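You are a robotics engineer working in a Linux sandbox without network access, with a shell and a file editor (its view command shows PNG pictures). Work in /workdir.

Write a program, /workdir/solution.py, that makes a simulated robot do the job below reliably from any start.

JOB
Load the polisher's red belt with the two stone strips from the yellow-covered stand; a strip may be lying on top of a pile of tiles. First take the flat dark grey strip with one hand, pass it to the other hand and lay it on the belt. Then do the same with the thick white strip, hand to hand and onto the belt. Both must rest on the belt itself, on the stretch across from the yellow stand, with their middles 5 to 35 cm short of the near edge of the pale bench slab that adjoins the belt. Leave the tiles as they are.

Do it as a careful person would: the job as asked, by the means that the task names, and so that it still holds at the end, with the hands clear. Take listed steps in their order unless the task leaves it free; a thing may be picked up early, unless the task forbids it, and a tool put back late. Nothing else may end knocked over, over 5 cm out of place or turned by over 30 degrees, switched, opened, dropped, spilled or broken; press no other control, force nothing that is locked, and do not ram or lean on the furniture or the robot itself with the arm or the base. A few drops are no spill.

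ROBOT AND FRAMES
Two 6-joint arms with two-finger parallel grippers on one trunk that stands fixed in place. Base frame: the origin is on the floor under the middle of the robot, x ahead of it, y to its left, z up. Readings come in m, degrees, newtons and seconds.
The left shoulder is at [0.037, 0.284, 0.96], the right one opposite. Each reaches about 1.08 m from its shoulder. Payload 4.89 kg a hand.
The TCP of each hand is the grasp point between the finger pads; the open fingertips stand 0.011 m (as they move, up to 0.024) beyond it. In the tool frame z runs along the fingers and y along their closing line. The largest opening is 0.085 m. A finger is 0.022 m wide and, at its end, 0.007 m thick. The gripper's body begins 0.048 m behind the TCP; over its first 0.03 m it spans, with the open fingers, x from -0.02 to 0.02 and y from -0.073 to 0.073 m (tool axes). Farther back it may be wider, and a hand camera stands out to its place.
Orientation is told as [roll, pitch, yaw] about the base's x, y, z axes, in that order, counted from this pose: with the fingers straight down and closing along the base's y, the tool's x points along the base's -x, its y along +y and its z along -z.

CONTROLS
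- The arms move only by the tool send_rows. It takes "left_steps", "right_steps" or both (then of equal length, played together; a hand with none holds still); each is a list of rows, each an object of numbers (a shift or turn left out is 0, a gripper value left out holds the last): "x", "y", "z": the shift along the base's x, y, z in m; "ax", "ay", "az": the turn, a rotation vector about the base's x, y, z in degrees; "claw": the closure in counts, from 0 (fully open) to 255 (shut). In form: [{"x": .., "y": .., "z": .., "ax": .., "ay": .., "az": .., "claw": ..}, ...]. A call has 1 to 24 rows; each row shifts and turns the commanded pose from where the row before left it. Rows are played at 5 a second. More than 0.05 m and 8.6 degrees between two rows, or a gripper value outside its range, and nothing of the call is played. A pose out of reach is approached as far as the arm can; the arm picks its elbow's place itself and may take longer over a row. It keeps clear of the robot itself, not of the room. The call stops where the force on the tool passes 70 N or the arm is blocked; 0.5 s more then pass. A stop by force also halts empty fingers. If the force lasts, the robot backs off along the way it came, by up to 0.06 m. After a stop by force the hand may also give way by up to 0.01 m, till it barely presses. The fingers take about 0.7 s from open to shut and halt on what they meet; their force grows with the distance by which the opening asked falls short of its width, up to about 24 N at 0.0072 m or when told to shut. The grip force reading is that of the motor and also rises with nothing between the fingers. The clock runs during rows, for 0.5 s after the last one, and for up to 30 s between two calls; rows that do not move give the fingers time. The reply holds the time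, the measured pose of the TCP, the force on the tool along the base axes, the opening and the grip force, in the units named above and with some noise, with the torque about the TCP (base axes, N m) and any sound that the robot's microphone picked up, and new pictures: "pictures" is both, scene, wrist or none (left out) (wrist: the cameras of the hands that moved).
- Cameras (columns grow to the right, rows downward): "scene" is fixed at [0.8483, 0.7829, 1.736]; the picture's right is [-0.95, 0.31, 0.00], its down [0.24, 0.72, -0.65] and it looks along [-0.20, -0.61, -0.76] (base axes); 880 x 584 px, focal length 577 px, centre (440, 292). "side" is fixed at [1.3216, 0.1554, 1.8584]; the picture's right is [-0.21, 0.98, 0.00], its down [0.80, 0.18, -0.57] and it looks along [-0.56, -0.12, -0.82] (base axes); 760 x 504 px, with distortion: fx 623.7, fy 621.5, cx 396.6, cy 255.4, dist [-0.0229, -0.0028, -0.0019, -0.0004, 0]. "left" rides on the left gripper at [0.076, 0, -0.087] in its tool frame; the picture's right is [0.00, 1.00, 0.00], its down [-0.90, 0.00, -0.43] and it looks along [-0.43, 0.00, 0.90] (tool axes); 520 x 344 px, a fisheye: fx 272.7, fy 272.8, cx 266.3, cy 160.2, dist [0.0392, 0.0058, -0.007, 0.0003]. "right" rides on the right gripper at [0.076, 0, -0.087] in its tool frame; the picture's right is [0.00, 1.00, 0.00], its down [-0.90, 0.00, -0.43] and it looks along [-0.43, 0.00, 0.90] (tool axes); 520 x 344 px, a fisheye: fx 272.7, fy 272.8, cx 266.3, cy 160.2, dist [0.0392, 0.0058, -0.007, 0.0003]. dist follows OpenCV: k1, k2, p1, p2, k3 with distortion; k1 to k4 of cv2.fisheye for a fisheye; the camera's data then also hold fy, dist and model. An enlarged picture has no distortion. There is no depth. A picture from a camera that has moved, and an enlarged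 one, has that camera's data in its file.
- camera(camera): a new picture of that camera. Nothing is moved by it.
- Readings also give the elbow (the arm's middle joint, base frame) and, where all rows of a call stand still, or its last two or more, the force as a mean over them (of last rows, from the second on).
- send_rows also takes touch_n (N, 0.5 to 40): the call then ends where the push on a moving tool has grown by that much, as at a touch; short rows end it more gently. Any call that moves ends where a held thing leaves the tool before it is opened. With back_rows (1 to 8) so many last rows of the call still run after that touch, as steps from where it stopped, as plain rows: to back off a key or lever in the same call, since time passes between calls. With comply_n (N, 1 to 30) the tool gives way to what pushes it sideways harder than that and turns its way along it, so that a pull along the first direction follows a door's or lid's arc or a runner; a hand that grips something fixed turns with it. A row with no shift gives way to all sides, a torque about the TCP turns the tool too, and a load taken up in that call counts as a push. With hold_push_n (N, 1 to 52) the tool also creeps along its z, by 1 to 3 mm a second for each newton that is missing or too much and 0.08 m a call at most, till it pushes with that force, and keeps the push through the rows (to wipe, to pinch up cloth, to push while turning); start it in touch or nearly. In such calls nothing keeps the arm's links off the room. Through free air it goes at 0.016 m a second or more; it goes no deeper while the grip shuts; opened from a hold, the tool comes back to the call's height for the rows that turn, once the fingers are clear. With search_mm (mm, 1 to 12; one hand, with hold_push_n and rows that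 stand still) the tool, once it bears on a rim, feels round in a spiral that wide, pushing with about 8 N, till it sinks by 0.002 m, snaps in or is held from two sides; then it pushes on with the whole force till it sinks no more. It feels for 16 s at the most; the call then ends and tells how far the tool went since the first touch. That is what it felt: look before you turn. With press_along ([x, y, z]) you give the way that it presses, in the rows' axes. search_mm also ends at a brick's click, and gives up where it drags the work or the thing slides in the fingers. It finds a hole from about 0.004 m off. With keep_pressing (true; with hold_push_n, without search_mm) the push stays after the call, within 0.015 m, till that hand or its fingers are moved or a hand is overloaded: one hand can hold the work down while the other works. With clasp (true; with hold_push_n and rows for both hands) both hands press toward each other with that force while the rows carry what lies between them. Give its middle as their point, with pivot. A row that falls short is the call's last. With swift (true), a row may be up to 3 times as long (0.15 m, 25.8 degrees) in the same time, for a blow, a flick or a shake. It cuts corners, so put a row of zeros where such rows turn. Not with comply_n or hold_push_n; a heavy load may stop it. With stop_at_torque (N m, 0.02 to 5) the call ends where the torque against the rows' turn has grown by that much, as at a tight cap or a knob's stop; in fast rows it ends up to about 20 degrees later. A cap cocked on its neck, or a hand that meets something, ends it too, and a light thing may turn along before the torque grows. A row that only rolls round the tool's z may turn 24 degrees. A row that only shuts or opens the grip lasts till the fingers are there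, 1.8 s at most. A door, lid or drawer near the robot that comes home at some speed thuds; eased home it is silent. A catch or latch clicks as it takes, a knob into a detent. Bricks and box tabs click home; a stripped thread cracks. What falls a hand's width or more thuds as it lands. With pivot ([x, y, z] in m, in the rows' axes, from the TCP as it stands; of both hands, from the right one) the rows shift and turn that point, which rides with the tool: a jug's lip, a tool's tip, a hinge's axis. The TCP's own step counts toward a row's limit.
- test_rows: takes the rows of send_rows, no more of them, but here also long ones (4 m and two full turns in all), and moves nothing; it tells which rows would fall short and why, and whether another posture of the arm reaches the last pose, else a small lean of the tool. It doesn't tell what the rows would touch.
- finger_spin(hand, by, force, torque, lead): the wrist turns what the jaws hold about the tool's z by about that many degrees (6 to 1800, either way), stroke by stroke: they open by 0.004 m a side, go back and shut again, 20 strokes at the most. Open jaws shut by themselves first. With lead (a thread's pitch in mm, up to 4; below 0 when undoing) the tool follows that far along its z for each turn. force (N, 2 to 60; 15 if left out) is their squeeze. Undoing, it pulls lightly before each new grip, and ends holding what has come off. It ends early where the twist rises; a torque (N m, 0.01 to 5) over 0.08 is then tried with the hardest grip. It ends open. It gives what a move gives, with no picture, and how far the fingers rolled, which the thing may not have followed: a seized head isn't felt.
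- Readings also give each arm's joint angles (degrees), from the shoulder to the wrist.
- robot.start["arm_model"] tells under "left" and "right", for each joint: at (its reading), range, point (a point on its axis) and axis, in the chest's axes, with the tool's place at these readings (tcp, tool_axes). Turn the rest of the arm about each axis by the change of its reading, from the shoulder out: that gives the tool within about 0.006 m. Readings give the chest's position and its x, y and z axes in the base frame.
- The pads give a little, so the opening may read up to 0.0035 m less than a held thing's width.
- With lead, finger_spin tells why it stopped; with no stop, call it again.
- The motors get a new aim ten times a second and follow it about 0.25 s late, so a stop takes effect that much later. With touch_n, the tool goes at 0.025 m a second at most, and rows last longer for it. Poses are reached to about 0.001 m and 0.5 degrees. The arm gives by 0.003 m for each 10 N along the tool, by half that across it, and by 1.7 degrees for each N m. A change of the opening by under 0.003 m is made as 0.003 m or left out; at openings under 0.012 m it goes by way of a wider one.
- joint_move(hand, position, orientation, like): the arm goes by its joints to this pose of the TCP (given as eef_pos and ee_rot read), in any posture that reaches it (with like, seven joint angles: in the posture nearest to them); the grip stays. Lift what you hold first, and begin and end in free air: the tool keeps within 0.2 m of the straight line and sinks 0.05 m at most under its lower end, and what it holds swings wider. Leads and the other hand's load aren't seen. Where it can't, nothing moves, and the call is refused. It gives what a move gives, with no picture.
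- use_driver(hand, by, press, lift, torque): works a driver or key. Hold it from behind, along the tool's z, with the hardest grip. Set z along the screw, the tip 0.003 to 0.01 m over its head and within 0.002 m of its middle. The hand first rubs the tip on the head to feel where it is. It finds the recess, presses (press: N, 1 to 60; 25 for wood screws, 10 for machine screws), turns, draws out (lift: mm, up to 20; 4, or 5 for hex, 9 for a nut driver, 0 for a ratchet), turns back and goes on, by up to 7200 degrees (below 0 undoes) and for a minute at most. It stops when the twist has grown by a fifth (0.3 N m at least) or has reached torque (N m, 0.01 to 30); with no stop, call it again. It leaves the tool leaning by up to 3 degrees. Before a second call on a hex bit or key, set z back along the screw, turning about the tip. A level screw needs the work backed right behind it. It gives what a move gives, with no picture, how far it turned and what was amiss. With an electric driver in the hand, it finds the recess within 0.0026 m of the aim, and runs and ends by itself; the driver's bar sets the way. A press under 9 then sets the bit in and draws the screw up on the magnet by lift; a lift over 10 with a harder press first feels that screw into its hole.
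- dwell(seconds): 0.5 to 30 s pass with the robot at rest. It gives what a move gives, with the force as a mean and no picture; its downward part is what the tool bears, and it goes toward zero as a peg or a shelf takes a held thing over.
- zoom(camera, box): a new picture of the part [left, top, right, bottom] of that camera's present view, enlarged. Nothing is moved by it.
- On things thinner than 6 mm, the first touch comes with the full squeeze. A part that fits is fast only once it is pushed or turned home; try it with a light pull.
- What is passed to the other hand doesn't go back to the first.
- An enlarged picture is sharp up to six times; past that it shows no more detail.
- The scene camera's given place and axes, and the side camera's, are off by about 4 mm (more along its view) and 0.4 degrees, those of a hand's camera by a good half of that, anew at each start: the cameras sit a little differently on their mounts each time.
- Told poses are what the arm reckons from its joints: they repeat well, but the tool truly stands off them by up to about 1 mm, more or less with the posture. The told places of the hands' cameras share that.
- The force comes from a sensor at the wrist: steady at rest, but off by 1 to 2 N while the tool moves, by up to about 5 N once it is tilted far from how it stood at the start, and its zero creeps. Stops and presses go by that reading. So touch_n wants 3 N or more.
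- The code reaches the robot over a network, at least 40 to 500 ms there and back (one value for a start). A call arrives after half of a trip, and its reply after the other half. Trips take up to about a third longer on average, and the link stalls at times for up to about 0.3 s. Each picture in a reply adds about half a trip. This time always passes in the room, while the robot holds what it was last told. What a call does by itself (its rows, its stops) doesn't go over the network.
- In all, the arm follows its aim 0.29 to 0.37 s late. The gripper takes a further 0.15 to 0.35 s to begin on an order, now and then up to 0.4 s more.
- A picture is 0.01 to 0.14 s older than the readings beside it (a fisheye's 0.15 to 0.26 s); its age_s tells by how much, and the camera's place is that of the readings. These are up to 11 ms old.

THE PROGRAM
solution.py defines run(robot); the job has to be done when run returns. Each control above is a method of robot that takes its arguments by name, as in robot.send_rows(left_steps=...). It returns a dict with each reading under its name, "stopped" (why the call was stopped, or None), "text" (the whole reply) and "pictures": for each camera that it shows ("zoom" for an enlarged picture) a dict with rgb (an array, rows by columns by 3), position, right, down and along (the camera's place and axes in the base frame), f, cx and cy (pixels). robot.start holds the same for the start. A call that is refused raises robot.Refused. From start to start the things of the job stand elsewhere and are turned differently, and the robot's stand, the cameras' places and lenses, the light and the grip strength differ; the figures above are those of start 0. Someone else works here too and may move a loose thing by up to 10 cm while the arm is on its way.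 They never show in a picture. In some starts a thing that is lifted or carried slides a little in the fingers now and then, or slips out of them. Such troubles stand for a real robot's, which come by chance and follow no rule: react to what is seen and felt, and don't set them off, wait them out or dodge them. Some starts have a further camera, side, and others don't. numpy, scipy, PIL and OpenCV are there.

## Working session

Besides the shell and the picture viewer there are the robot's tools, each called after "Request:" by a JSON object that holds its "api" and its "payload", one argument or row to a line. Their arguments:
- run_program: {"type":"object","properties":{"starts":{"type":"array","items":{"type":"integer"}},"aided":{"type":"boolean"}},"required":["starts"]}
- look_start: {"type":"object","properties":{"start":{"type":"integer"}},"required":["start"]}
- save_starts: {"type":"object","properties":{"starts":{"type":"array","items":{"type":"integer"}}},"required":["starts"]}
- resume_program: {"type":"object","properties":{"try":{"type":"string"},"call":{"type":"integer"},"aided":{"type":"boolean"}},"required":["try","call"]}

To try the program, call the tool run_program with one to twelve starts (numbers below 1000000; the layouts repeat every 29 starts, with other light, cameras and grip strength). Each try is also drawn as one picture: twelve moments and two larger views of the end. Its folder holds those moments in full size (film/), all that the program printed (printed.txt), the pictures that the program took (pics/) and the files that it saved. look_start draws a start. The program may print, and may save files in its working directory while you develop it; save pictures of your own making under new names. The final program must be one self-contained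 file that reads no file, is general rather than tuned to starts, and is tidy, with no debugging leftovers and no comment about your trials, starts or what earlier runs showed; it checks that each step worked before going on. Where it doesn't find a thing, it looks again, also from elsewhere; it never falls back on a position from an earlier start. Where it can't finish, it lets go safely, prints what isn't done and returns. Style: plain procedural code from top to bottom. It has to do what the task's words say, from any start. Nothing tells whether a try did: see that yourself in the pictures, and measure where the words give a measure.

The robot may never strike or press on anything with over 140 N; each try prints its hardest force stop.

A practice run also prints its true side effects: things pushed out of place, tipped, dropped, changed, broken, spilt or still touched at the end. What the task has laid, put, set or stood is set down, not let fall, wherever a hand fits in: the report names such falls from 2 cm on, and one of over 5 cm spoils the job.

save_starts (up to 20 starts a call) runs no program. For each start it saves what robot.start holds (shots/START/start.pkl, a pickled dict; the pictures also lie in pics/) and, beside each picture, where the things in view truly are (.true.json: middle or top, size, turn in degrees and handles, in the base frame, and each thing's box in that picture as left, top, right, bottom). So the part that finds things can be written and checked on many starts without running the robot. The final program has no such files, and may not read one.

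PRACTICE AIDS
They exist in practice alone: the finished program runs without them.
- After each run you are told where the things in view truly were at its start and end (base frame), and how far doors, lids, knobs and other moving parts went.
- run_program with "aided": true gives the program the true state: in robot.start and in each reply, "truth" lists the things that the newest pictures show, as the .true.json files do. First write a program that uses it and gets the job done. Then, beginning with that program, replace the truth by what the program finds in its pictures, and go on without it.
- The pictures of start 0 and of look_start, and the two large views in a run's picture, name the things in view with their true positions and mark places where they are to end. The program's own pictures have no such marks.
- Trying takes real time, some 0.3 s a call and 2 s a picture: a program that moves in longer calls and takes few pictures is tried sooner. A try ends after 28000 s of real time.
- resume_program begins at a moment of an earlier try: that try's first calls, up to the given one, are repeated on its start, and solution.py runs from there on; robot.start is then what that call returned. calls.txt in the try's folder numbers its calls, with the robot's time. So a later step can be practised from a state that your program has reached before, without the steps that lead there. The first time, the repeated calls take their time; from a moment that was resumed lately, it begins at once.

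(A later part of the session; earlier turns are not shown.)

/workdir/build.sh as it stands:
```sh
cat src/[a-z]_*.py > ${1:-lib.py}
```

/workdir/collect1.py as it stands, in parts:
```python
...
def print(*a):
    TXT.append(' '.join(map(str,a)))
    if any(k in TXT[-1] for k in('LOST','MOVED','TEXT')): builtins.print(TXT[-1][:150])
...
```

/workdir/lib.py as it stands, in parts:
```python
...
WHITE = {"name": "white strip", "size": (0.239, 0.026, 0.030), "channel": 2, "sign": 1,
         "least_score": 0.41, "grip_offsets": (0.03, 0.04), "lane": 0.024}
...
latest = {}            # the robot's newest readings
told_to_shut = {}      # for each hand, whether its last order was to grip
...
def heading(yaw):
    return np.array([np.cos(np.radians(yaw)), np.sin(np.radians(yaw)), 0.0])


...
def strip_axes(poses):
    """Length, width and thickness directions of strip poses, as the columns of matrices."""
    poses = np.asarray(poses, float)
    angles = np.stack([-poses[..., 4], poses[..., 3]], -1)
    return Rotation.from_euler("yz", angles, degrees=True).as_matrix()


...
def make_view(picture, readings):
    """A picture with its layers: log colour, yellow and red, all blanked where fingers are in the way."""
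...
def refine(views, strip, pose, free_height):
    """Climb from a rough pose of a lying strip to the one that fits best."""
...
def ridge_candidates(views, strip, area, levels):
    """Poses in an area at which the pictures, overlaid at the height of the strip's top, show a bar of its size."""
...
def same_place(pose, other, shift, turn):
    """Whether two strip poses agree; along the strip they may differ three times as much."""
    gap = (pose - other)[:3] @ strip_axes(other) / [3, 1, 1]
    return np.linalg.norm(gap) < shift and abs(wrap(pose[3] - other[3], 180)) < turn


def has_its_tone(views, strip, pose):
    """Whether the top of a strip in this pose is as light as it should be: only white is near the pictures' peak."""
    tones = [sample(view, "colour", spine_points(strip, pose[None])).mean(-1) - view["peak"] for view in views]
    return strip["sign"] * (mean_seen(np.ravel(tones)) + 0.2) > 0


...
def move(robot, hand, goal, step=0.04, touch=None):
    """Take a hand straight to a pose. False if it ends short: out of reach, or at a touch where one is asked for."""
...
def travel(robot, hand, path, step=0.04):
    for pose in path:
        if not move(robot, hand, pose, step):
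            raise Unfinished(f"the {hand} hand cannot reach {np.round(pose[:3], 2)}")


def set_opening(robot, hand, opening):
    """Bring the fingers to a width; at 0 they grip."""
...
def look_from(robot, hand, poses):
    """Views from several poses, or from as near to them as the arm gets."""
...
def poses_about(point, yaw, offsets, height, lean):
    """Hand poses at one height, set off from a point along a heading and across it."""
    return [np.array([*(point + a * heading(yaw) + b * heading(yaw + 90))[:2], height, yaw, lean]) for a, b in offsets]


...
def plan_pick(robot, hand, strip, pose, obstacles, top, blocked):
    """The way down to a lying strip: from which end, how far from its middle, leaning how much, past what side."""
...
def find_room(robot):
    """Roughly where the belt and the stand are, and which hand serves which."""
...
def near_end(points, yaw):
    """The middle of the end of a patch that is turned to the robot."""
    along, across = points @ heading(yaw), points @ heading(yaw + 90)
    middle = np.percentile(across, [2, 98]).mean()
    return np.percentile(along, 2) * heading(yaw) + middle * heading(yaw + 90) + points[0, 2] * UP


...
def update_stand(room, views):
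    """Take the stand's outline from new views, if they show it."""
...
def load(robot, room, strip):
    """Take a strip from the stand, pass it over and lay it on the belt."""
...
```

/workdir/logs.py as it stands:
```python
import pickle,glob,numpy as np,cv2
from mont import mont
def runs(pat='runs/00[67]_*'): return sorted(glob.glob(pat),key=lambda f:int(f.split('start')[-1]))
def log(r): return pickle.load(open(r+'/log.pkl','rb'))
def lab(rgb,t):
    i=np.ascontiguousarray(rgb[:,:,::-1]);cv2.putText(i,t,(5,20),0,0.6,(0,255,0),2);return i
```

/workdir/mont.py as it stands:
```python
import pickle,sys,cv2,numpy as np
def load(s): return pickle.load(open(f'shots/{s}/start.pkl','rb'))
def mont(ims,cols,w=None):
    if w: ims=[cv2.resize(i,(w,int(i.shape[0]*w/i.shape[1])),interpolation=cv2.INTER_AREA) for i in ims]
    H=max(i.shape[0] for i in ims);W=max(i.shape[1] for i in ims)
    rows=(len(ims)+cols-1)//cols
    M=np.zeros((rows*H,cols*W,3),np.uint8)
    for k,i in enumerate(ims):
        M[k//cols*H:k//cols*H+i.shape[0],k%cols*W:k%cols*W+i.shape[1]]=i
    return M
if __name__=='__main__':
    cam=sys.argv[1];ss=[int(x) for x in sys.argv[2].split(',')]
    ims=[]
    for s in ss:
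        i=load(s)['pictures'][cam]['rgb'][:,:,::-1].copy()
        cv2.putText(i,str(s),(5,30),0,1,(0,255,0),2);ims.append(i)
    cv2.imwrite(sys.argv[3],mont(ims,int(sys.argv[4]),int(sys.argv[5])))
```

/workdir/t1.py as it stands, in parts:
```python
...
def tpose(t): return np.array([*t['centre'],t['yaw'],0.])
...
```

View /workdir/v/m1.png

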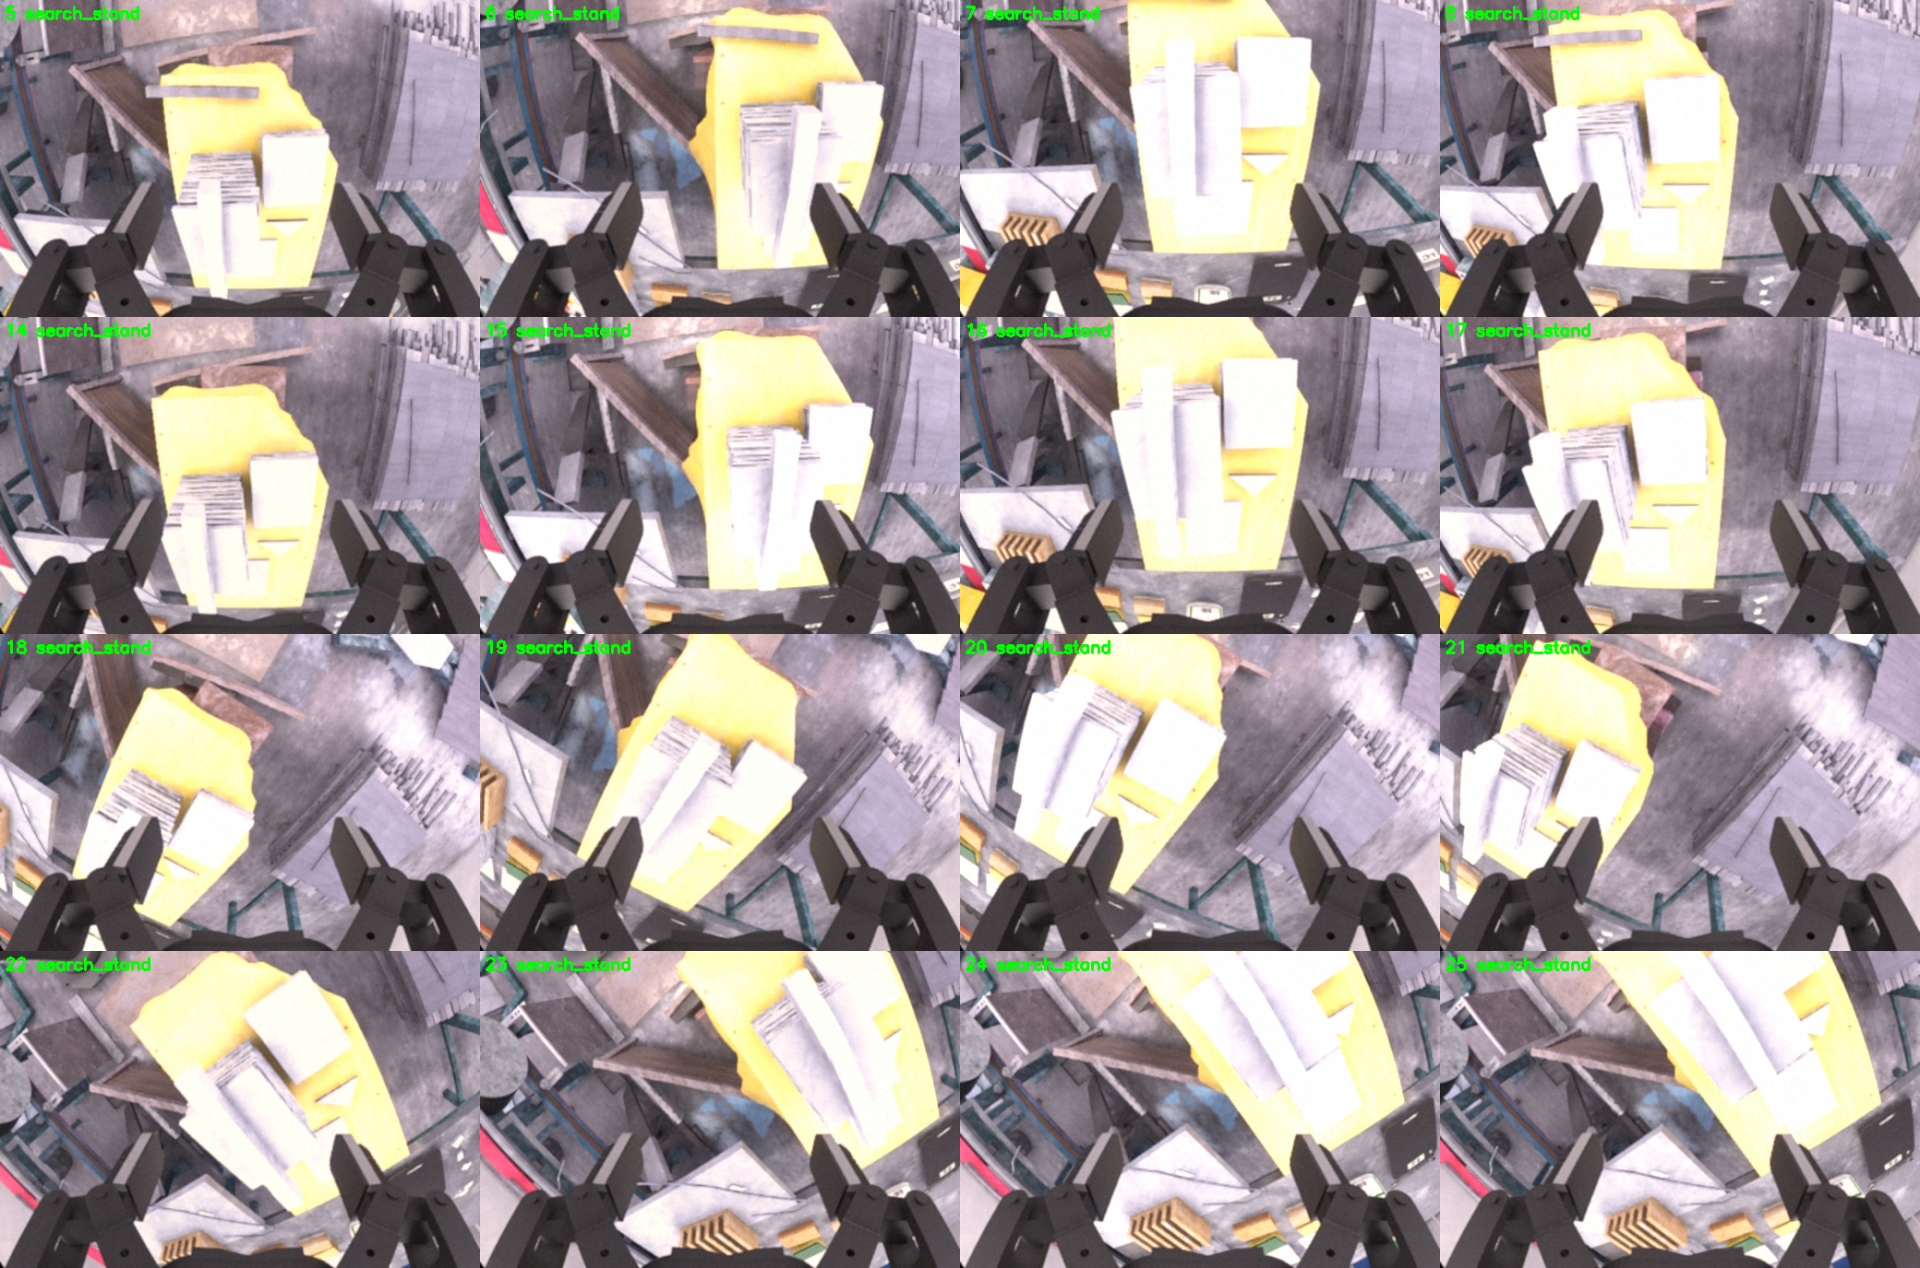

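```bash
cd /workdir && cat > t15.py <<'EOF'
# compare highlight mappings: true vs false scores of the white strip
from logs import *
import lib
from lib import *
from t1 import tpose,err
import sys
def groups(L,tag,n):
    g=[]
    for e in L:
        if e['tag'].endswith(tag):
            g.append(e)
            if len(g)==n: yield g;g=[]
        else: g=[]
def mapped(v,k,c):
    rgb=cv2.GaussianBlur(np.asarray(v['rgb'],np.float32),(0,0),0.8)
    col=np.log(rgb+12)-k*np.log(c-rgb)
    col[np.isnan(v['colour'])]=np.nan
    return dict(v,colour=col.astype(np.float32))
V=[(0,270),(0.25,270),(0.4,275),(0.5,265)]
for r in runs(sys.argv[1])[int(sys.argv[2])::2]:
    L=log(r)
    for g in groups(L,'search_stand',4):
        views=[make_view(e['pics']['left'],e['read']) for e in g]
        T={t['name']:t for e in g for t in e['truth']}
        c=np.array([*T['stone strip']['centre'][:2],0.80]);room={'stand':c[None]};update_stand(room,views)
        area, table = cv2.convexHull(np.float32(room["stand"][:, :2]))[:, 0], room["stand"][0, 2]
        levels = table + np.arange(-0.016, 0.24, 0.008)
        t=tpose(T['stone strip']);out=[]
        clip=np.mean([(v['rgb'].min(-1)>=250).mean() for v in views])
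        for k,c in V:
            vs=[mapped(v,k,c) for v in views]
            fits=[refine(vs,WHITE,p,True) for p in ridge_candidates(vs,WHITE,area,levels)]
            fits=[f for f in fits if cv2.pointPolygonTest(area, tuple(f[0][:2]), False) >= 0 and has_its_tone(views,WHITE,f[0])]
            tr=sorted([f for f in fits if same_place(f[0],t,0.016,4)],key=lambda f:-f[1]);fa=sorted([f for f in fits if not same_place(f[0],t,0.016,4)],key=lambda f:-f[1])
            out.append('%s %s %-14s'%('%.2f'%tr[0][1] if tr else ' -- ','%.2f'%fa[0][1] if fa else ' -- ',' '.join('%d'%x for x in (tr[0][0]-t)[:3]@strip_axes(t)*1000) if tr else ''))
        print(r[-7:],'z%.2f clip%.2f'%(t[2],clip),'|'.join(out),flush=True)
EOF
(python t15.py 'runs/026_*' 0 > v/a0.txt 2>&1 &  python t15.py 'runs/026_*' 1 > v/a1.txt 2>&1; wait); cat v/a0.txt v/a1.txt
```

```text
tart110 z0.98 clip0.00 0.51 0.31 -1 -1 0       |0.60 0.42 -2 -2 0       |0.62 0.46 -2 -2 0       |0.65 0.50 -2 -2 0       
tart110 z0.98 clip0.00 0.50 0.37 0 -1 -1       |0.58 0.44 0 -2 -2       |0.61 0.47 0 -2 -2       |0.63 0.51 -1 -2 -2      
tart122 z0.98 clip0.04 0.35 0.14 0 -1 -1       |0.54 0.41 0 -1 -1       |0.57 0.44 0 -1 -1       |0.64 0.55 0 -1 -1       
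tart122 z0.98 clip0.02 0.38 0.19 0 -1 -1       |0.53 0.39 -1 -1 -2      |0.57 0.43 -1 -1 -2      |0.62 0.49 0 -1 -1       
tart122 z0.98 clip0.02 0.36 0.33 -5 0 7        |0.55 0.45 0 -2 0        |0.59 0.48 0 -2 0        |0.63 0.53 0 -2 0        
tart122 z0.98 clip0.01 0.46 0.24 0 0 0         |0.61 0.41 0 0 0         |0.65 0.46 -2 0 0        |0.71 0.53 0 0 -1        
tart153 z0.98 clip0.00 0.47 0.27 -1 -2 -4      |0.59 0.44 -1 -2 -4      |0.62 0.48 -1 -2 -4      |0.64 0.54 0 -2 -7       
tart153 z0.98 clip0.01 0.46 0.30 -1 -1 -2      |0.58 0.44 0 -2 -3       |0.61 0.47 0 -3 -4       |0.65 0.53 0 -3 -4       
tart164 z0.98 clip0.02 0.45 0.30 0 -3 1        |0.59 0.46 0 -3 0        |0.62 0.49 0 -3 0        |0.67 0.56 0 -3 1        
tart164 z0.98 clip0.03 0.43 0.29 -1 -3 -1      |0.56 0.44 0 -3 0        |0.59 0.47 0 -3 0        |0.63 0.52 0 -4 -1       
tart179 z0.98 clip0.06 0.25 0.24 -3 -1 0       |0.42 0.40 -2 -1 -2      |0.46 0.43 -2 -1 -2      |0.55 0.51 -3 -1 1       
tart179 z0.98 clip0.06 0.24 0.15 -5 0 2        |0.42 0.31 -2 0 3        |0.45 0.35 -2 0 2        |0.54 0.45 -4 -1 0       
tart179 z0.98 clip0.06 0.24 0.28 -17 -4 11     |0.43 0.42 -13 0 10      |0.46 0.45 -8 1 11       |0.53 0.50 0 -5 -2       
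tart179 z0.98 clip0.06 0.32 0.25 -1 1 2        |0.50 0.35 -1 1 1        |0.53 0.39 -1 1 1        |0.61 0.50 -1 1 2        
tart181 z0.98 clip0.00 0.54 0.37 -3 -1 3       |0.62 0.45 -2 -1 2       |0.65 0.49 -2 -1 2       |0.68 0.54 -2 -1 2       
tart181 z0.98 clip0.00 0.53 0.34 -4 -1 3       |0.61 0.48 -3 -1 3       |0.63 0.48 -3 -1 3       |0.66 0.51 -3 -1 3       
tart117 z0.98 clip0.00 0.49 0.30 2 -1 0        |0.58 0.40 2 -1 0        |0.61 0.43 2 -1 0        |0.64 0.48 3 -1 -2       
tart117 z0.98 clip0.00 0.48 0.38 2 -1 0        |0.56 0.42 2 -1 0        |0.59 0.46 2 -1 0        |0.62 0.49 2 -1 0        
tart124 z0.98 clip0.02 0.48 0.27 0 0 1         |0.61 0.41 0 0 1         |0.64 0.45 0 0 1         |0.68 0.53 0 -1 0        
tart124 z0.98 clip0.01 0.48 0.24 1 0 0         |0.59 0.41 1 0 0         |0.61 0.45 2 0 -1        |0.66 0.52 2 0 0         
tart124 z0.98 clip0.01 0.49 0.33 0 0 2         |0.61 0.39 0 0 2         |0.64 0.43 0 0 1         |0.68 0.55 0 0 1         
tart161 z0.98 clip0.01 0.50 0.27 2 1 3         |0.60 0.39 2 0 2         |0.62 0.42 0 1 6         |0.65 0.48 1 0 5         
tart161 z0.98 clip0.02 0.50 0.26 1 1 4         |0.60 0.39 1 1 4         |0.63 0.45 1 1 4         |0.66 0.53 1 1 4         
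tart166 z0.98 clip0.00 0.55 0.30 1 1 0         |0.59  --  1 1 0         |0.61 0.38 1 1 0         |0.62 0.39 1 1 0         
tart166 z0.98 clip0.00 0.53 0.36 3 0 -1        |0.57 0.41 4 0 -1        |0.59 0.43 3 1 -1        |0.60 0.48 2 0 0         
tart166 z0.98 clip0.00 0.55 0.35 1 1 0         |0.58 0.39 1 1 0         |0.59 0.41 2 0 -1        |0.60 0.43 2 0 -1        
tart180 z0.98 clip0.00 0.50 0.35 -1 -1 3       |0.55 0.36 -1 -1 2       |0.57 0.39 -2 -1 4       |0.59 0.38 -2 -1 4       
tart180 z0.98 clip0.00 0.51 0.40 -1 -1 3       |0.56 0.45 0 -1 2        |0.58 0.47 0 -1 3        |0.60 0.49 -1 -1 3       
art2008 z0.98 clip0.04 0.36 0.26 3 0 -5        |0.54 0.37 5 0 -8        |0.57 0.40 5 0 -8        |0.63 0.48 5 0 -8        
art2008 z0.98 clip0.06 0.35 0.13 4 -1 -6       |0.53 0.38 4 0 -6        |0.56 0.41 4 0 -7        |0.63 0.49 4 0 -6        
art2008 z0.98 clip0.05 0.27 0.17 0 0 0         |0.45 0.42 0 3 0         | --  0.44               |0.52 0.50 1 1 -1        
art2008 z0.98 clip0.04 0.41 0.32 2 -2 -5       |0.58 0.38 2 -2 -5       |0.61 0.41 2 -2 -5       |0.67 0.48 1 -2 -4       
```

```bash
cd /workdir && cat > t16.py <<'EOF'
from logs import *
import sys
for r in ['runs/026_start179','runs/026_start2008','runs/026_start166']:
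    L=log(r);print(r)
    for k,e in enumerate(L):
        for n,p in e['pics'].items():
            if n!='left': continue
            g=p['rgb'].astype(float);lin=(g/255)**2.2
            print(k,e['tag'][-12:],'mean %.0f lin %.3f med %.0f clip %.3f finger %.0f'%(g.mean(),lin.mean(),np.median(g),(g.min(-1)>=250).mean(),g[-8:-2,240:280].mean()))
EOF
python t16.py; cat runs/026_start179/calls.txt | head -5; wc -l runs/026_start179/calls.txt; grep -n camera runs/026_start179/calls.txt | sed -n 1,30p | cut -c1-80
```

```text
runs/026_start179
0 start mean 142 lin 0.347 med 139 clip 0.012 finger 59
1  mean 158 lin 0.440 med 159 clip 0.104 finger 58
5 search_stand mean 149 lin 0.381 med 150 clip 0.001 finger 59
6 search_stand mean 148 lin 0.386 med 146 clip 0.003 finger 55
7 search_stand mean 159 lin 0.450 med 160 clip 0.130 finger 55
8 search_stand mean 161 lin 0.449 med 164 clip 0.097 finger 59
9 pick_up mean 139 lin 0.346 med 142 clip 0.000 finger 46
14 search_stand mean 148 lin 0.380 med 149 clip 0.000 finger 58
15 search_stand mean 157 lin 0.433 med 158 clip 0.091 finger 59
16 search_stand mean 158 lin 0.444 med 159 clip 0.090 finger 55
17 search_stand mean 160 lin 0.439 med 162 clip 0.075 finger 59
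18 search_stand mean 157 lin 0.422 med 163 clip 0.044 finger 59
19 search_stand mean 160 lin 0.448 med 167 clip 0.012 finger 55
20 search_stand mean 167 lin 0.483 med 176 clip 0.108 finger 58
21 search_stand mean 164 lin 0.454 med 172 clip 0.065 finger 62
22 search_stand mean 153 lin 0.415 med 151 clip 0.000 finger 59
23 search_stand mean 154 lin 0.419 med 153 clip 0.021 finger 61
24 search_stand mean 160 lin 0.453 med 160 clip 0.113 finger 68
25 search_stand mean 159 lin 0.443 med 157 clip 0.102 finger 67
runs/026_start2008
0 start mean 134 lin 0.310 med 134 clip 0.010 finger 56
1  mean 147 lin 0.386 med 144 clip 0.051 finger 56
5 search_stand mean 145 lin 0.366 med 144 clip 0.052 finger 58
6 search_stand mean 140 lin 0.350 med 136 clip 0.005 finger 53
7 search_stand mean 149 lin 0.402 med 144 clip 0.054 finger 50
8 search_stand mean 148 lin 0.385 med 146 clip 0.039 finger 53
9 pick_up mean 132 lin 0.314 med 131 clip 0.008 finger 45
14 search_stand mean 143 lin 0.360 med 141 clip 0.040 finger 56
15 search_stand mean 153 lin 0.414 med 151 clip 0.074 finger 60
16 search_stand mean 152 lin 0.420 med 148 clip 0.076 finger 52
17 search_stand mean 152 lin 0.407 med 150 clip 0.059 finger 55
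18 search_stand mean 148 lin 0.380 med 152 clip 0.033 finger 54
19 search_stand mean 151 lin 0.404 med 157 clip 0.007 finger 50
20 search_stand mean 166 lin 0.482 med 176 clip 0.113 finger 57
21 search_stand mean 158 lin 0.429 med 165 clip 0.061 finger 56
22 search_stand mean 153 lin 0.420 med 149 clip 0.081 finger 59
23 search_stand mean 143 lin 0.368 med 139 clip 0.004 finger 55
24 search_stand mean 142 lin 0.360 med 137 clip 0.002 finger 57
25 search_stand mean 153 lin 0.422 med 149 clip 0.083 finger 63
26 pick_up mean 162 lin 0.475 med 166 clip 0.152 finger 49
runs/026_start166
0 start mean 55 lin 0.049 med 50 clip 0.000 finger 17
1  mean 75 lin 0.101 med 69 clip 0.000 finger 21
5 search_stand mean 71 lin 0.086 med 66 clip 0.000 finger 21
6 search_stand mean 75 lin 0.098 med 69 clip 0.000 finger 22
7 search_stand mean 84 lin 0.127 med 77 clip 0.000 finger 23
8 search_stand mean 81 lin 0.113 med 75 clip 0.000 finger 23
9 pick_up mean 89 lin 0.130 med 93 clip 0.000 finger 12
10 search_stand mean 71 lin 0.086 med 66 clip 0.000 finger 22
11 search_stand mean 69 lin 0.083 med 64 clip 0.000 finger 20
12 search_stand mean 84 lin 0.125 med 77 clip 0.000 finger 23
13 search_stand mean 78 lin 0.105 med 73 clip 0.000 finger 23
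14 pick_up mean 73 lin 0.084 med 76 clip 0.000 finger 8
19 search_stand mean 73 lin 0.091 med 67 clip 0.000 finger 22
20 search_stand mean 71 lin 0.087 med 65 clip 0.000 finger 20
21 search_stand mean 79 lin 0.112 med 72 clip 0.000 finger 21
22 search_stand mean 87 lin 0.134 med 81 clip 0.000 finger 26
23 pick_up mean 88 lin 0.137 med 84 clip 0.000 finger 20
1 2.4 s send_rows
2 3.5 s dwell
3 3.6 s camera
4 6.4 s send_rows
5 7.5 s dwell
107 runs/026_start179/calls.txt
3:3 3.6 s camera
6:6 7.6 s camera
9:9 10.5 s camera
12:12 13.4 s camera
18:18 18.3 s camera
21:21 21.5 s camera
24:24 24.4 s camera
27:27 28.1 s camera
35:35 60.6 s camera
46:46 81.2 s camera
49:49 86.1 s camera
67:67 124.9 s camera
70:70 127.5 s camera
74:74 133.5 s camera
77:77 136.6 s camera
80:80 139.4 s camera
83:83 143.1 s camera
86:86 151.7 s camera
89:89 154.8 s camera
92:92 157.7 s camera
95:95 160.7 s camera
98:98 169.2 s camera
101:101 172.3 s camera
104:104 175.1 s camera
107:107 177.3 s camera
```

```bash
cd /workdir && cat > solution.py <<'EOF'
import numpy as np,pickle
def run(robot):
    P=[]
    def st(n,p):
        g=p['rgb'].astype(float);P.append((n,p))
        print(n,g.shape,'mean %.1f med %.0f p90 %.0f clip %.3f'%(g.mean(),np.median(g),np.percentile(g,90),(g.min(-1)>=250).mean()),{k:v for k,v in p.items() if k in('f','cx','cy','model')})
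    for i in range(4):
        st('left',robot.camera(camera='left')['pictures']['left']);robot.dwell(seconds=1)
    st('zoom',robot.zoom(camera='left',box=[140,40,340,250])['pictures']['zoom'])
    st('zoom',robot.zoom(camera='left',box=[190,120,250,180])['pictures']['zoom'])
    for c in('scene','side','right'):
        try: st(c,robot.camera(camera=c)['pictures'][c])
        except Exception as e: print(c,e)
    pickle.dump(P,open('p.pkl','wb'))
EOF
ls runs | tail -3
```

```text
026_start180
026_start181
026_start2008
```

Request:
{"api": "resume_program", "payload": {
  "try": "026_start179",
  "call": 80,
  "aided": true
}}

```text
start 179: the program ran to its end; ended at 148 s after 13 calls; force stops 0; side effects: none; picture: runs/027_start179/film.png
truly, at the start (base frame, m): broken stone strip middle [0.671, 0.383, 0.806], turned -92.0 degrees; start of the belt top [0.8, -0.406, 0.83], turned -90.0 degrees; stone strip middle [0.869, 0.415, 0.984], turned 0.0 degrees; raw tile middle [0.868, 0.422, 0.964], turned -85.0 degrees; raw tile middle [0.877, 0.42, 0.954], turned -87.0 degrees; raw tile middle [0.873, 0.422, 0.944], turned -88.0 degrees; raw tile middle [0.871, 0.424, 0.934], turned -87.0 degrees; raw tile middle [0.868, 0.424, 0.924], turned -88.0 degrees; raw tile middle [0.877, 0.422, 0.914], turned -88.0 degrees; raw tile middle [0.874, 0.419, 0.904], turned -87.0 degrees; raw tile middle [0.869, 0.419, 0.894], turned -89.0 degrees; raw tile middle [0.868, 0.418, 0.884], turned -87.0 degrees; raw tile middle [0.877, 0.419, 0.874], turned -86.0 degrees
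truly, at the end (base frame, m): broken stone strip middle [0.82, -0.436, 0.836], turned 180.0 degrees; start of the belt top [0.8, -0.406, 0.83], turned -90.0 degrees; stone strip middle [0.869, 0.415, 0.984], turned 0.0 degrees; raw tile middle [0.868, 0.422, 0.964], turned -85.0 degrees; raw tile middle [0.877, 0.42, 0.954], turned -87.0 degrees; raw tile middle [0.873, 0.422, 0.944], turned -88.0 degrees; raw tile middle [0.871, 0.424, 0.934], turned -87.0 degrees; raw tile middle [0.868, 0.424, 0.924], turned -88.0 degrees; raw tile middle [0.877, 0.422, 0.914], turned -88.0 degrees; raw tile middle [0.874, 0.419, 0.904], turned -87.0 degrees; raw tile middle [0.869, 0.419, 0.894], turned -89.0 degrees; raw tile middle [0.868, 0.418, 0.884], turned -87.0 degrees; raw tile middle [0.877, 0.419, 0.874], turned -86.0 degrees; raw tile middle [0.873, 0.421, 0.864], turned -85.0 degrees; raw tile middle [0.871, 0.421, 0.854], turned -86.0 degrees; raw tile middle [0.867, 0.419, 0.845], turned -86.0 degrees
truly, parts that move: far guide roller turns from 0 (shut) to 360 (open) degrees: 0 at the start, 0 to 0 on the way, 0 at the end; near guide roller turns from 0 (shut) to 360 (open) degrees: 0 at the start, 0 to 0 on the way, 0 at the end
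left (344, 520, 3) mean 147.7 med 145 p90 250 clip 0.000 {'f': 272.7, 'cx': 266.3, 'cy': 160.2, 'model': 'fisheye'}
left (344, 520, 3) mean 154.6 med 154 p90 254 clip 0.007 {'f': 272.7, 'cx': 266.3, 'cy': 160.2, 'model': 'fisheye'}
left (344, 520, 3) mean 155.4 med 155 p90 254 clip 0.023 {'f': 272.7, 'cx': 266.3, 'cy': 160.2, 'model': 'fisheye'}
left (344, 520, 3) mean 162.9 med 166 p90 255 clip 0.146 {'f': 272.7, 'cx': 266.3, 'cy': 160.2, 'model': 'fisheye'}
zoom (520, 520, 3) mean 167.3 med 192 p90 231 clip 0.000 {'f': 600.4, 'cx': 330.0, 'cy': 301.1}
zoom (520, 520, 3) mean 226.7 med 231 p90 255 clip 0.233 {'f': 1939.9, 'cx': 597.8, 'cy': 335.1}
scene (584, 880, 3) mean 139.7 med 144 p90 224 clip 0.015 {'f': 713.5, 'cx': 440.0, 'cy': 292.0}
side (504, 760, 3) mean 152.8 med 153 p90 246 clip 0.033 {'f': 412.0, 'cx': 396.6, 'cy': 255.4, 'model': 'radial'}
right (344, 520, 3) mean 116.1 med 115 p90 199 clip 0.000 {'f': 272.7, 'cx': 266.3, 'cy': 160.2, 'model': 'fisheye'}
```

```bash
cd /workdir && python -c "
from logs import *
P=pickle.load(open('runs/027_start179/p.pkl','rb'))
ims=[]
for n,p in P:
    i=lab(p['rgb'],n);c=np.zeros((520,640,3),np.uint8);s=min(520/i.shape[0],640/i.shape[1]);i=cv2.resize(i,None,fx=s,fy=s);c[:i.shape[0],:i.shape[1]]=i;ims.append(c)
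cv2.imwrite('v/m1.png',mont([ims[k] for k in (0,3,4,5,6,7)],3,600))
for n,p in P[3:6]: print({k:v for k,v in p.items() if k!='rgb'})
"
```

```text
{'position': array([0.7337, 0.4602, 1.2373]), 'right': array([-0.0029,  1.    ,  0.0099]), 'down': array([ 0.9018, -0.0016,  0.4323]), 'along': array([ 0.4323,  0.0101, -0.9017]), 'f': 272.7, 'cx': 266.3, 'cy': 160.2, 'fy': 272.8, 'dist': array([ 0.0392,  0.0058, -0.007 ,  0.0003]), 'model': 'fisheye', 'age_s': 0.239}
{'position': array([0.7337, 0.4602, 1.2373]), 'right': array([-0.0029,  1.    ,  0.0099]), 'down': array([ 0.9018, -0.0016,  0.4323]), 'along': array([ 0.4323,  0.0101, -0.9017]), 'f': 600.4, 'cx': 330.0, 'cy': 301.1, 'age_s': 0.241}
{'position': array([0.7337, 0.4602, 1.2373]), 'right': array([-0.0029,  1.    ,  0.0099]), 'down': array([ 0.9018, -0.0016,  0.4323]), 'along': array([ 0.4323,  0.0101, -0.9017]), 'f': 1939.9, 'cx': 597.8, 'cy': 335.1, 'age_s': 0.241}
```

View /workdir/v/m1.png

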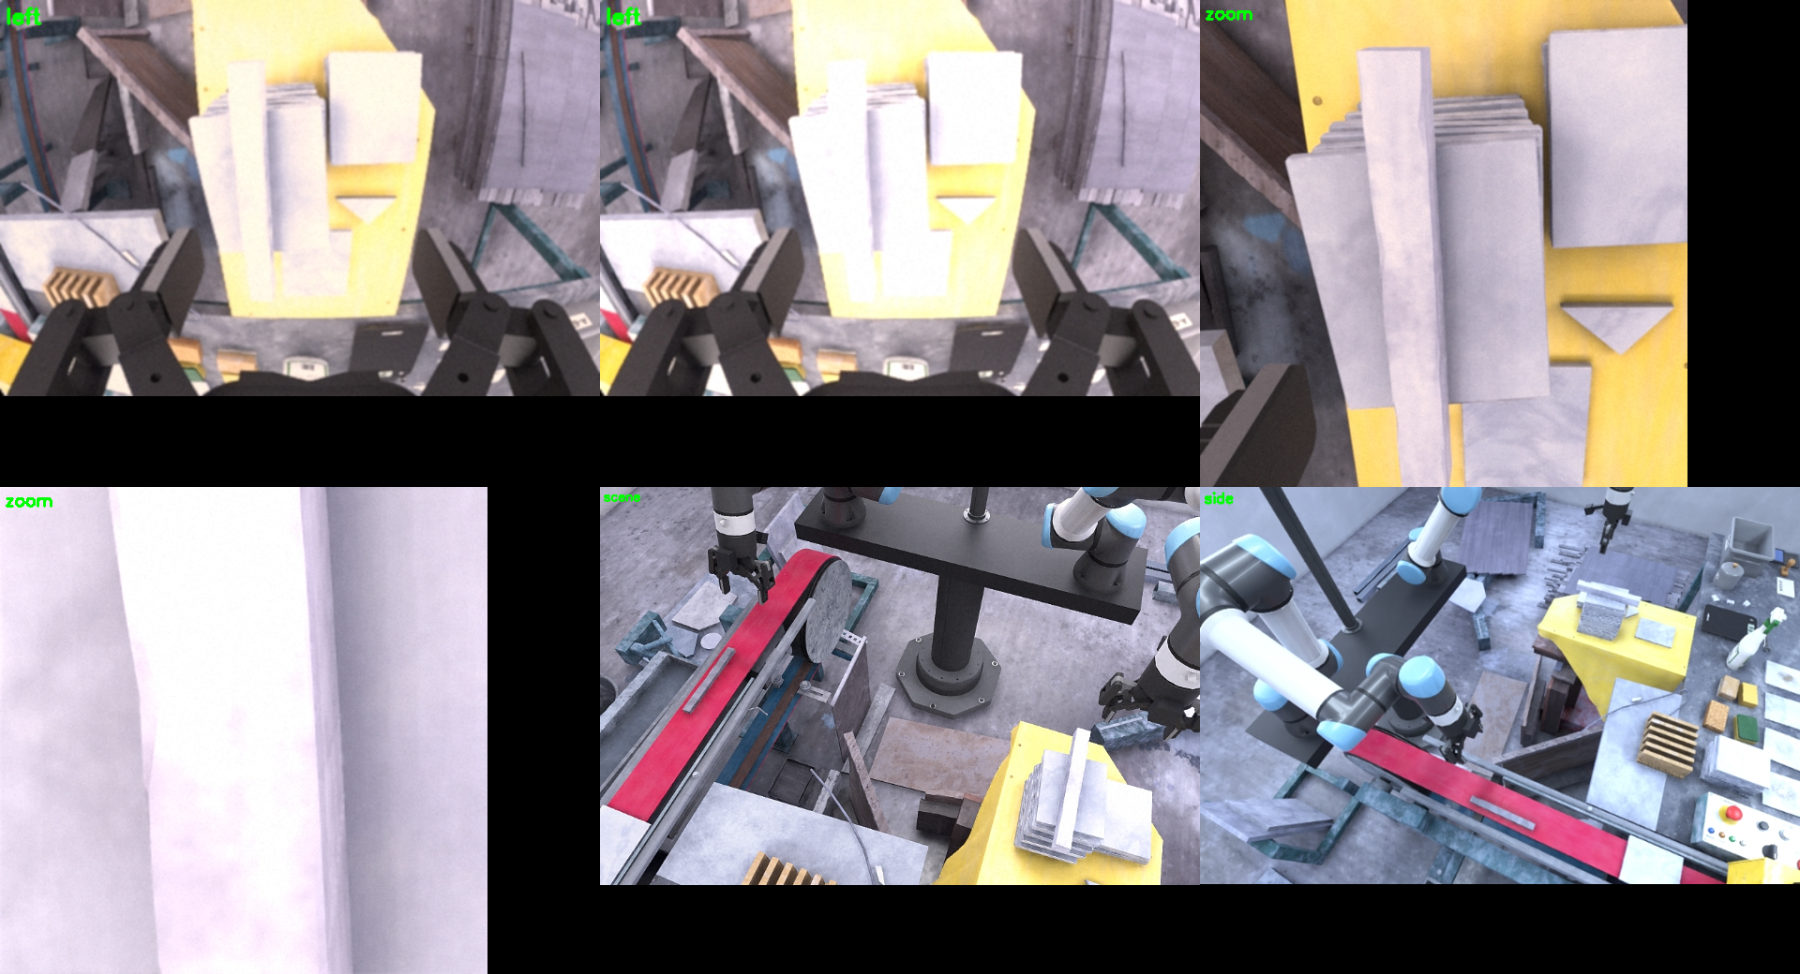

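```bash
cd /workdir && cat > solution.py <<'EOF'
import numpy as np,pickle,cv2
def run(robot):
    P=[]
    def at(p,ray):
        if p.get('model')=='fisheye':
            r=np.hypot(ray[0],ray[1]);a=np.arctan(r);u=np.array(ray)*a/r
        else: u=np.array(ray)
        c=int(p['f']*u[0]+p['cx']);r=int(p['f']*u[1]+p['cy']);k=max(2,int(p['f']/130))
        return p['rgb'][r-k:r+k,c-k:c+k].reshape(-1,3).mean(0).round()
    def st(n,p):
        g=p['rgb'].astype(float);P.append((n,p))
        print(n,g.shape[:2],'f%.0f mean %.1f p90 %.0f clip %.3f'%(p['f'],g.mean(),np.percentile(g,90),(g.min(-1)>=250).mean()),'tile',at(p,(-0.06,-0.03)),'strip',at(p,(-0.18,-0.03)))
    for box in ([140,40,340,250],[190,120,260,180],[100,0,420,320],[0,0,520,344],[160,80,300,220]):
        for i in range(3): st('zoom%s'%box,robot.zoom(camera='left',box=box)['pictures']['zoom'])
        st('left',robot.camera(camera='left')['pictures']['left'])
    pickle.dump(P,open('p.pkl','wb'))
EOF
```

```text
(no output)
```

Request:
{"api": "resume_program", "payload": {
  "try": "026_start179",
  "call": 80,
  "aided": true
}}

```text
start 179: the program ran to its end; ended at 144 s after 20 calls; force stops 0; side effects: none; picture: runs/028_start179/film.png
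truly, at the start (base frame, m): broken stone strip middle [0.671, 0.383, 0.806], turned -92.0 degrees; start of the belt top [0.8, -0.406, 0.83], turned -90.0 degrees; stone strip middle [0.869, 0.415, 0.984], turned 0.0 degrees; raw tile middle [0.868, 0.422, 0.964], turned -85.0 degrees; raw tile middle [0.877, 0.42, 0.954], turned -87.0 degrees; raw tile middle [0.873, 0.422, 0.944], turned -88.0 degrees; raw tile middle [0.871, 0.424, 0.934], turned -87.0 degrees; raw tile middle [0.868, 0.424, 0.924], turned -88.0 degrees; raw tile middle [0.877, 0.422, 0.914], turned -88.0 degrees; raw tile middle [0.874, 0.419, 0.904], turned -87.0 degrees; raw tile middle [0.869, 0.419, 0.894], turned -89.0 degrees; raw tile middle [0.868, 0.418, 0.884], turned -87.0 degrees; raw tile middle [0.877, 0.419, 0.874], turned -86.0 degrees
truly, at the end (base frame, m): broken stone strip middle [0.82, -0.436, 0.836], turned 180.0 degrees; start of the belt top [0.8, -0.406, 0.83], turned -90.0 degrees; stone strip middle [0.869, 0.415, 0.984], turned 0.0 degrees; raw tile middle [0.868, 0.422, 0.964], turned -85.0 degrees; raw tile middle [0.877, 0.42, 0.954], turned -87.0 degrees; raw tile middle [0.873, 0.422, 0.944], turned -88.0 degrees; raw tile middle [0.871, 0.424, 0.934], turned -87.0 degrees; raw tile middle [0.868, 0.424, 0.924], turned -88.0 degrees; raw tile middle [0.877, 0.422, 0.914], turned -88.0 degrees; raw tile middle [0.874, 0.419, 0.904], turned -87.0 degrees; raw tile middle [0.869, 0.419, 0.894], turned -89.0 degrees; raw tile middle [0.868, 0.418, 0.884], turned -87.0 degrees; raw tile middle [0.877, 0.419, 0.874], turned -86.0 degrees; raw tile middle [0.873, 0.421, 0.864], turned -85.0 degrees; raw tile middle [0.871, 0.421, 0.854], turned -86.0 degrees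; raw tile middle [0.867, 0.419, 0.845], turned -86.0 degrees
zoom[140, 40, 340, 250] (520, 520) f600 mean 151.6 p90 214 clip 0.000 tile [166. 158. 176.] strip [209. 194. 211.]
zoom[140, 40, 340, 250] (520, 520) f600 mean 147.2 p90 208 clip 0.000 tile [160. 152. 170.] strip [203. 189. 206.]
zoom[140, 40, 340, 250] (520, 520) f600 mean 153.5 p90 216 clip 0.000 tile [168. 160. 178.] strip [211. 196. 214.]
left (344, 520) f273 mean 123.9 p90 230 clip 0.000 tile [187. 178. 199.] strip [247. 229. 239.]
zoom[190, 120, 260, 180] (520, 520) f1940 mean 175.8 p90 213 clip 0.000 tile [165. 157. 176.] strip [206. 191. 209.]
zoom[190, 120, 260, 180] (520, 520) f1940 mean 183.0 p90 222 clip 0.000 tile [172. 164. 183.] strip [214. 199. 217.]
zoom[190, 120, 260, 180] (520, 520) f1940 mean 187.6 p90 227 clip 0.000 tile [177. 168. 187.] strip [220. 204. 223.]
left (344, 520) f273 mean 123.6 p90 230 clip 0.000 tile [186. 178. 198.] strip [246. 228. 238.]
zoom[100, 0, 420, 320] (520, 520) f347 mean 103.8 p90 192 clip 0.000 tile [151. 144. 160.] strip [192. 178. 194.]
zoom[100, 0, 420, 320] (520, 520) f347 mean 128.3 p90 237 clip 0.000 tile [190. 180. 201.] strip [237. 220. 240.]
zoom[100, 0, 420, 320] (520, 520) f347 mean 113.3 p90 208 clip 0.000 tile [166. 158. 176.] strip [209. 194. 212.]
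left (344, 520) f273 mean 123.5 p90 229 clip 0.000 tile [186. 177. 197.] strip [247. 229. 239.]
zoom[0, 0, 520, 344] (520, 520) f139 mean 75.5 p90 134 clip 0.000 tile [148. 140. 155.] strip [197. 183. 199.]
zoom[0, 0, 520, 344] (520, 520) f139 mean 76.7 p90 136 clip 0.000 tile [149. 142. 158.] strip [199. 185. 201.]
zoom[0, 0, 520, 344] (520, 520) f139 mean 81.9 p90 145 clip 0.000 tile [159. 152. 169.] strip [212. 197. 214.]
left (344, 520) f273 mean 119.9 p90 223 clip 0.000 tile [180. 172. 192.] strip [240. 222. 232.]
zoom[160, 80, 300, 220] (520, 520) f947 mean 164.8 p90 215 clip 0.000 tile [171. 163. 181.] strip [214. 199. 217.]
zoom[160, 80, 300, 220] (520, 520) f947 mean 153.1 p90 200 clip 0.000 tile [159. 151. 169.] strip [199. 185. 202.]
zoom[160, 80, 300, 220] (520, 520) f947 mean 152.0 p90 198 clip 0.000 tile [158. 150. 168.] strip [198. 184. 201.]
left (344, 520) f273 mean 125.0 p90 232 clip 0.000 tile [188. 179. 200.] strip [250. 231. 242.]
```

```bash
cd /workdir && python - <<'EOF'
s=open('solution.py').read()
a=s.index("    for box in (");b=s.index("    pickle.dump")
s=s[:a]+'''    for op in 'ppppzzzppppdpppdzzzzdpzpzpz':
        if op=='p': st('plain',robot.camera(camera='left')['pictures']['left'])
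        if op=='z': st('zoom ',robot.zoom(camera='left',box=[140,40,340,250])['pictures']['zoom'])
        if op=='d': robot.dwell(seconds=3);print('dwell')
'''
open('solution.py','w').write(s)
EOF
```

```text
(no output)
```

Request:
{"api": "resume_program", "payload": {
  "try": "026_start179",
  "call": 80,
  "aided": true
}}

```text
start 179: the program ran to its end; ended at 155 s after 27 calls; force stops 0; side effects: none; picture: runs/029_start179/film.png
truly, at the start (base frame, m): broken stone strip middle [0.671, 0.383, 0.806], turned -92.0 degrees; start of the belt top [0.8, -0.406, 0.83], turned -90.0 degrees; stone strip middle [0.869, 0.415, 0.984], turned 0.0 degrees; raw tile middle [0.868, 0.422, 0.964], turned -85.0 degrees; raw tile middle [0.877, 0.42, 0.954], turned -87.0 degrees; raw tile middle [0.873, 0.422, 0.944], turned -88.0 degrees; raw tile middle [0.871, 0.424, 0.934], turned -87.0 degrees; raw tile middle [0.868, 0.424, 0.924], turned -88.0 degrees; raw tile middle [0.877, 0.422, 0.914], turned -88.0 degrees; raw tile middle [0.874, 0.419, 0.904], turned -87.0 degrees; raw tile middle [0.869, 0.419, 0.894], turned -89.0 degrees; raw tile middle [0.868, 0.418, 0.884], turned -87.0 degrees; raw tile middle [0.877, 0.419, 0.874], turned -86.0 degrees
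truly, at the end (base frame, m): broken stone strip middle [0.82, -0.436, 0.836], turned 180.0 degrees; start of the belt top [0.8, -0.406, 0.83], turned -90.0 degrees; stone strip middle [0.869, 0.415, 0.984], turned 0.0 degrees; raw tile middle [0.868, 0.422, 0.964], turned -85.0 degrees; raw tile middle [0.877, 0.42, 0.954], turned -87.0 degrees; raw tile middle [0.873, 0.422, 0.944], turned -88.0 degrees; raw tile middle [0.871, 0.424, 0.934], turned -87.0 degrees; raw tile middle [0.868, 0.424, 0.924], turned -88.0 degrees; raw tile middle [0.877, 0.422, 0.914], turned -88.0 degrees; raw tile middle [0.874, 0.419, 0.904], turned -87.0 degrees; raw tile middle [0.869, 0.419, 0.894], turned -89.0 degrees; raw tile middle [0.868, 0.418, 0.884], turned -87.0 degrees; raw tile middle [0.877, 0.419, 0.874], turned -86.0 degrees; raw tile middle [0.873, 0.421, 0.864], turned -85.0 degrees; raw tile middle [0.871, 0.421, 0.854], turned -86.0 degrees; raw tile middle [0.867, 0.419, 0.845], turned -86.0 degrees
plain (344, 520) f273 mean 126.6 p90 235 clip 0.001 tile [192. 183. 203.] strip [253. 235. 246.]
plain (344, 520) f273 mean 123.1 p90 229 clip 0.000 tile [186. 177. 198.] strip [246. 228. 238.]
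plain (344, 520) f273 mean 128.2 p90 238 clip 0.002 tile [194. 184. 206.] strip [253. 238. 248.]
plain (344, 520) f273 mean 123.9 p90 230 clip 0.000 tile [187. 178. 199.] strip [247. 229. 239.]
zoom  (520, 520) f600 mean 152.0 p90 214 clip 0.000 tile [164. 156. 174.] strip [206. 191. 209.]
zoom  (520, 520) f600 mean 158.1 p90 223 clip 0.000 tile [173. 164. 183.] strip [215. 200. 218.]
zoom  (520, 520) f600 mean 161.9 p90 228 clip 0.000 tile [176. 167. 187.] strip [220. 205. 223.]
plain (344, 520) f273 mean 123.6 p90 230 clip 0.000 tile [186. 178. 198.] strip [246. 228. 238.]
plain (344, 520) f273 mean 118.3 p90 220 clip 0.000 tile [179. 170. 190.] strip [237. 219. 228.]
plain (344, 520) f273 mean 143.2 p90 254 clip 0.066 tile [221. 211. 235.] strip [254. 254. 254.]
plain (344, 520) f273 mean 128.3 p90 239 clip 0.002 tile [194. 184. 206.] strip [254. 239. 248.]
dwell
plain (344, 520) f273 mean 118.5 p90 220 clip 0.000 tile [179. 169. 189.] strip [236. 219. 228.]
plain (344, 520) f273 mean 120.2 p90 223 clip 0.000 tile [182. 173. 193.] strip [240. 223. 232.]
plain (344, 520) f273 mean 127.4 p90 237 clip 0.001 tile [192. 183. 204.] strip [252. 236. 246.]
dwell
zoom  (520, 520) f600 mean 146.3 p90 206 clip 0.000 tile [159. 151. 169.] strip [199. 185. 201.]
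zoom  (520, 520) f600 mean 145.3 p90 205 clip 0.000 tile [157. 150. 167.] strip [198. 184. 200.]
zoom  (520, 520) f600 mean 149.3 p90 210 clip 0.000 tile [162. 154. 173.] strip [202. 188. 206.]
zoom  (520, 520) f600 mean 125.0 p90 177 clip 0.000 tile [135. 129. 144.] strip [170. 158. 172.]
dwell
plain (344, 520) f273 mean 128.2 p90 238 clip 0.002 tile [193. 184. 205.] strip [253. 237. 248.]
zoom  (520, 520) f600 mean 139.1 p90 196 clip 0.000 tile [151. 143. 161.] strip [189. 175. 191.]
plain (344, 520) f273 mean 130.3 p90 242 clip 0.006 tile [196. 187. 209.] strip [254. 241. 252.]
zoom  (520, 520) f600 mean 148.4 p90 209 clip 0.000 tile [161. 153. 171.] strip [202. 188. 205.]
plain (344, 520) f273 mean 124.0 p90 230 clip 0.000 tile [187. 178. 198.] strip [245. 227. 237.]
zoom  (520, 520) f600 mean 157.9 p90 223 clip 0.000 tile [171. 163. 182.] strip [215. 200. 218.]
```

```bash
cd /workdir && sh build.sh && cat lib.py > solution.py && cat >> solution.py <<'EOF'


import pickle
def run(robot):
    latest.update(robot.start)
    told_to_shut.update(left=False, right=False)
    G=[];T={}
    def both(hand,tag):
        latest.update(robot.dwell(seconds=0.5))
        a=robot.camera(camera=hand);z=robot.zoom(camera=hand,box=[90,0,430,340])
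        for t in a['truth']: T[t['name']]=t
        G.append(dict(tag=tag,plain=a['pictures'][hand],zoom=z['pictures']['zoom'],T=dict(T),read={a:b for a,b in latest.items() if a not in('pictures','truth','text','arm_model')}))
        return make_view(a['pictures'][hand],latest)
    room=find_room(robot);hand=room['giver']
    first_look = poses_about(near_end(room["stand"], room["yaw"]), room["yaw"], [(0.1, 0)], room["cruise"], 0)
    update_stand(room, look_from(robot, room["giver"], first_look))
    offsets=[(0.0, 0.0), (0.1, -0.13), (0.17, -0.02), (0.1, 0.1)]
    for ahead, turn in ((0.0, 0), (-0.05, 35), (0.15, -35)):
        point = near_end(room["stand"], room["yaw"]) + ahead * heading(room["yaw"]);views=[]
        for p in poses_about(point, room["yaw"] + turn, offsets, room["cruise"], 0):
            move(robot,hand,p);views.append(both(hand,'survey'))
        update_stand(room,views)
    t=T['stone strip'];pose=np.array([*t['centre'],t['yaw'],0])
    plan=plan_pick(robot,hand,WHITE,pose,np.zeros((1,3)),room['cruise'],[])
    travel(robot,hand,plan['path'][:1]);set_opening(robot,hand,0.051);travel(robot,hand,plan['path'][1:3])
    for i in range(3): both(hand,'close')
    pickle.dump(G,open('g.pkl','wb'))
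EOF
```

```text
(no output)
```

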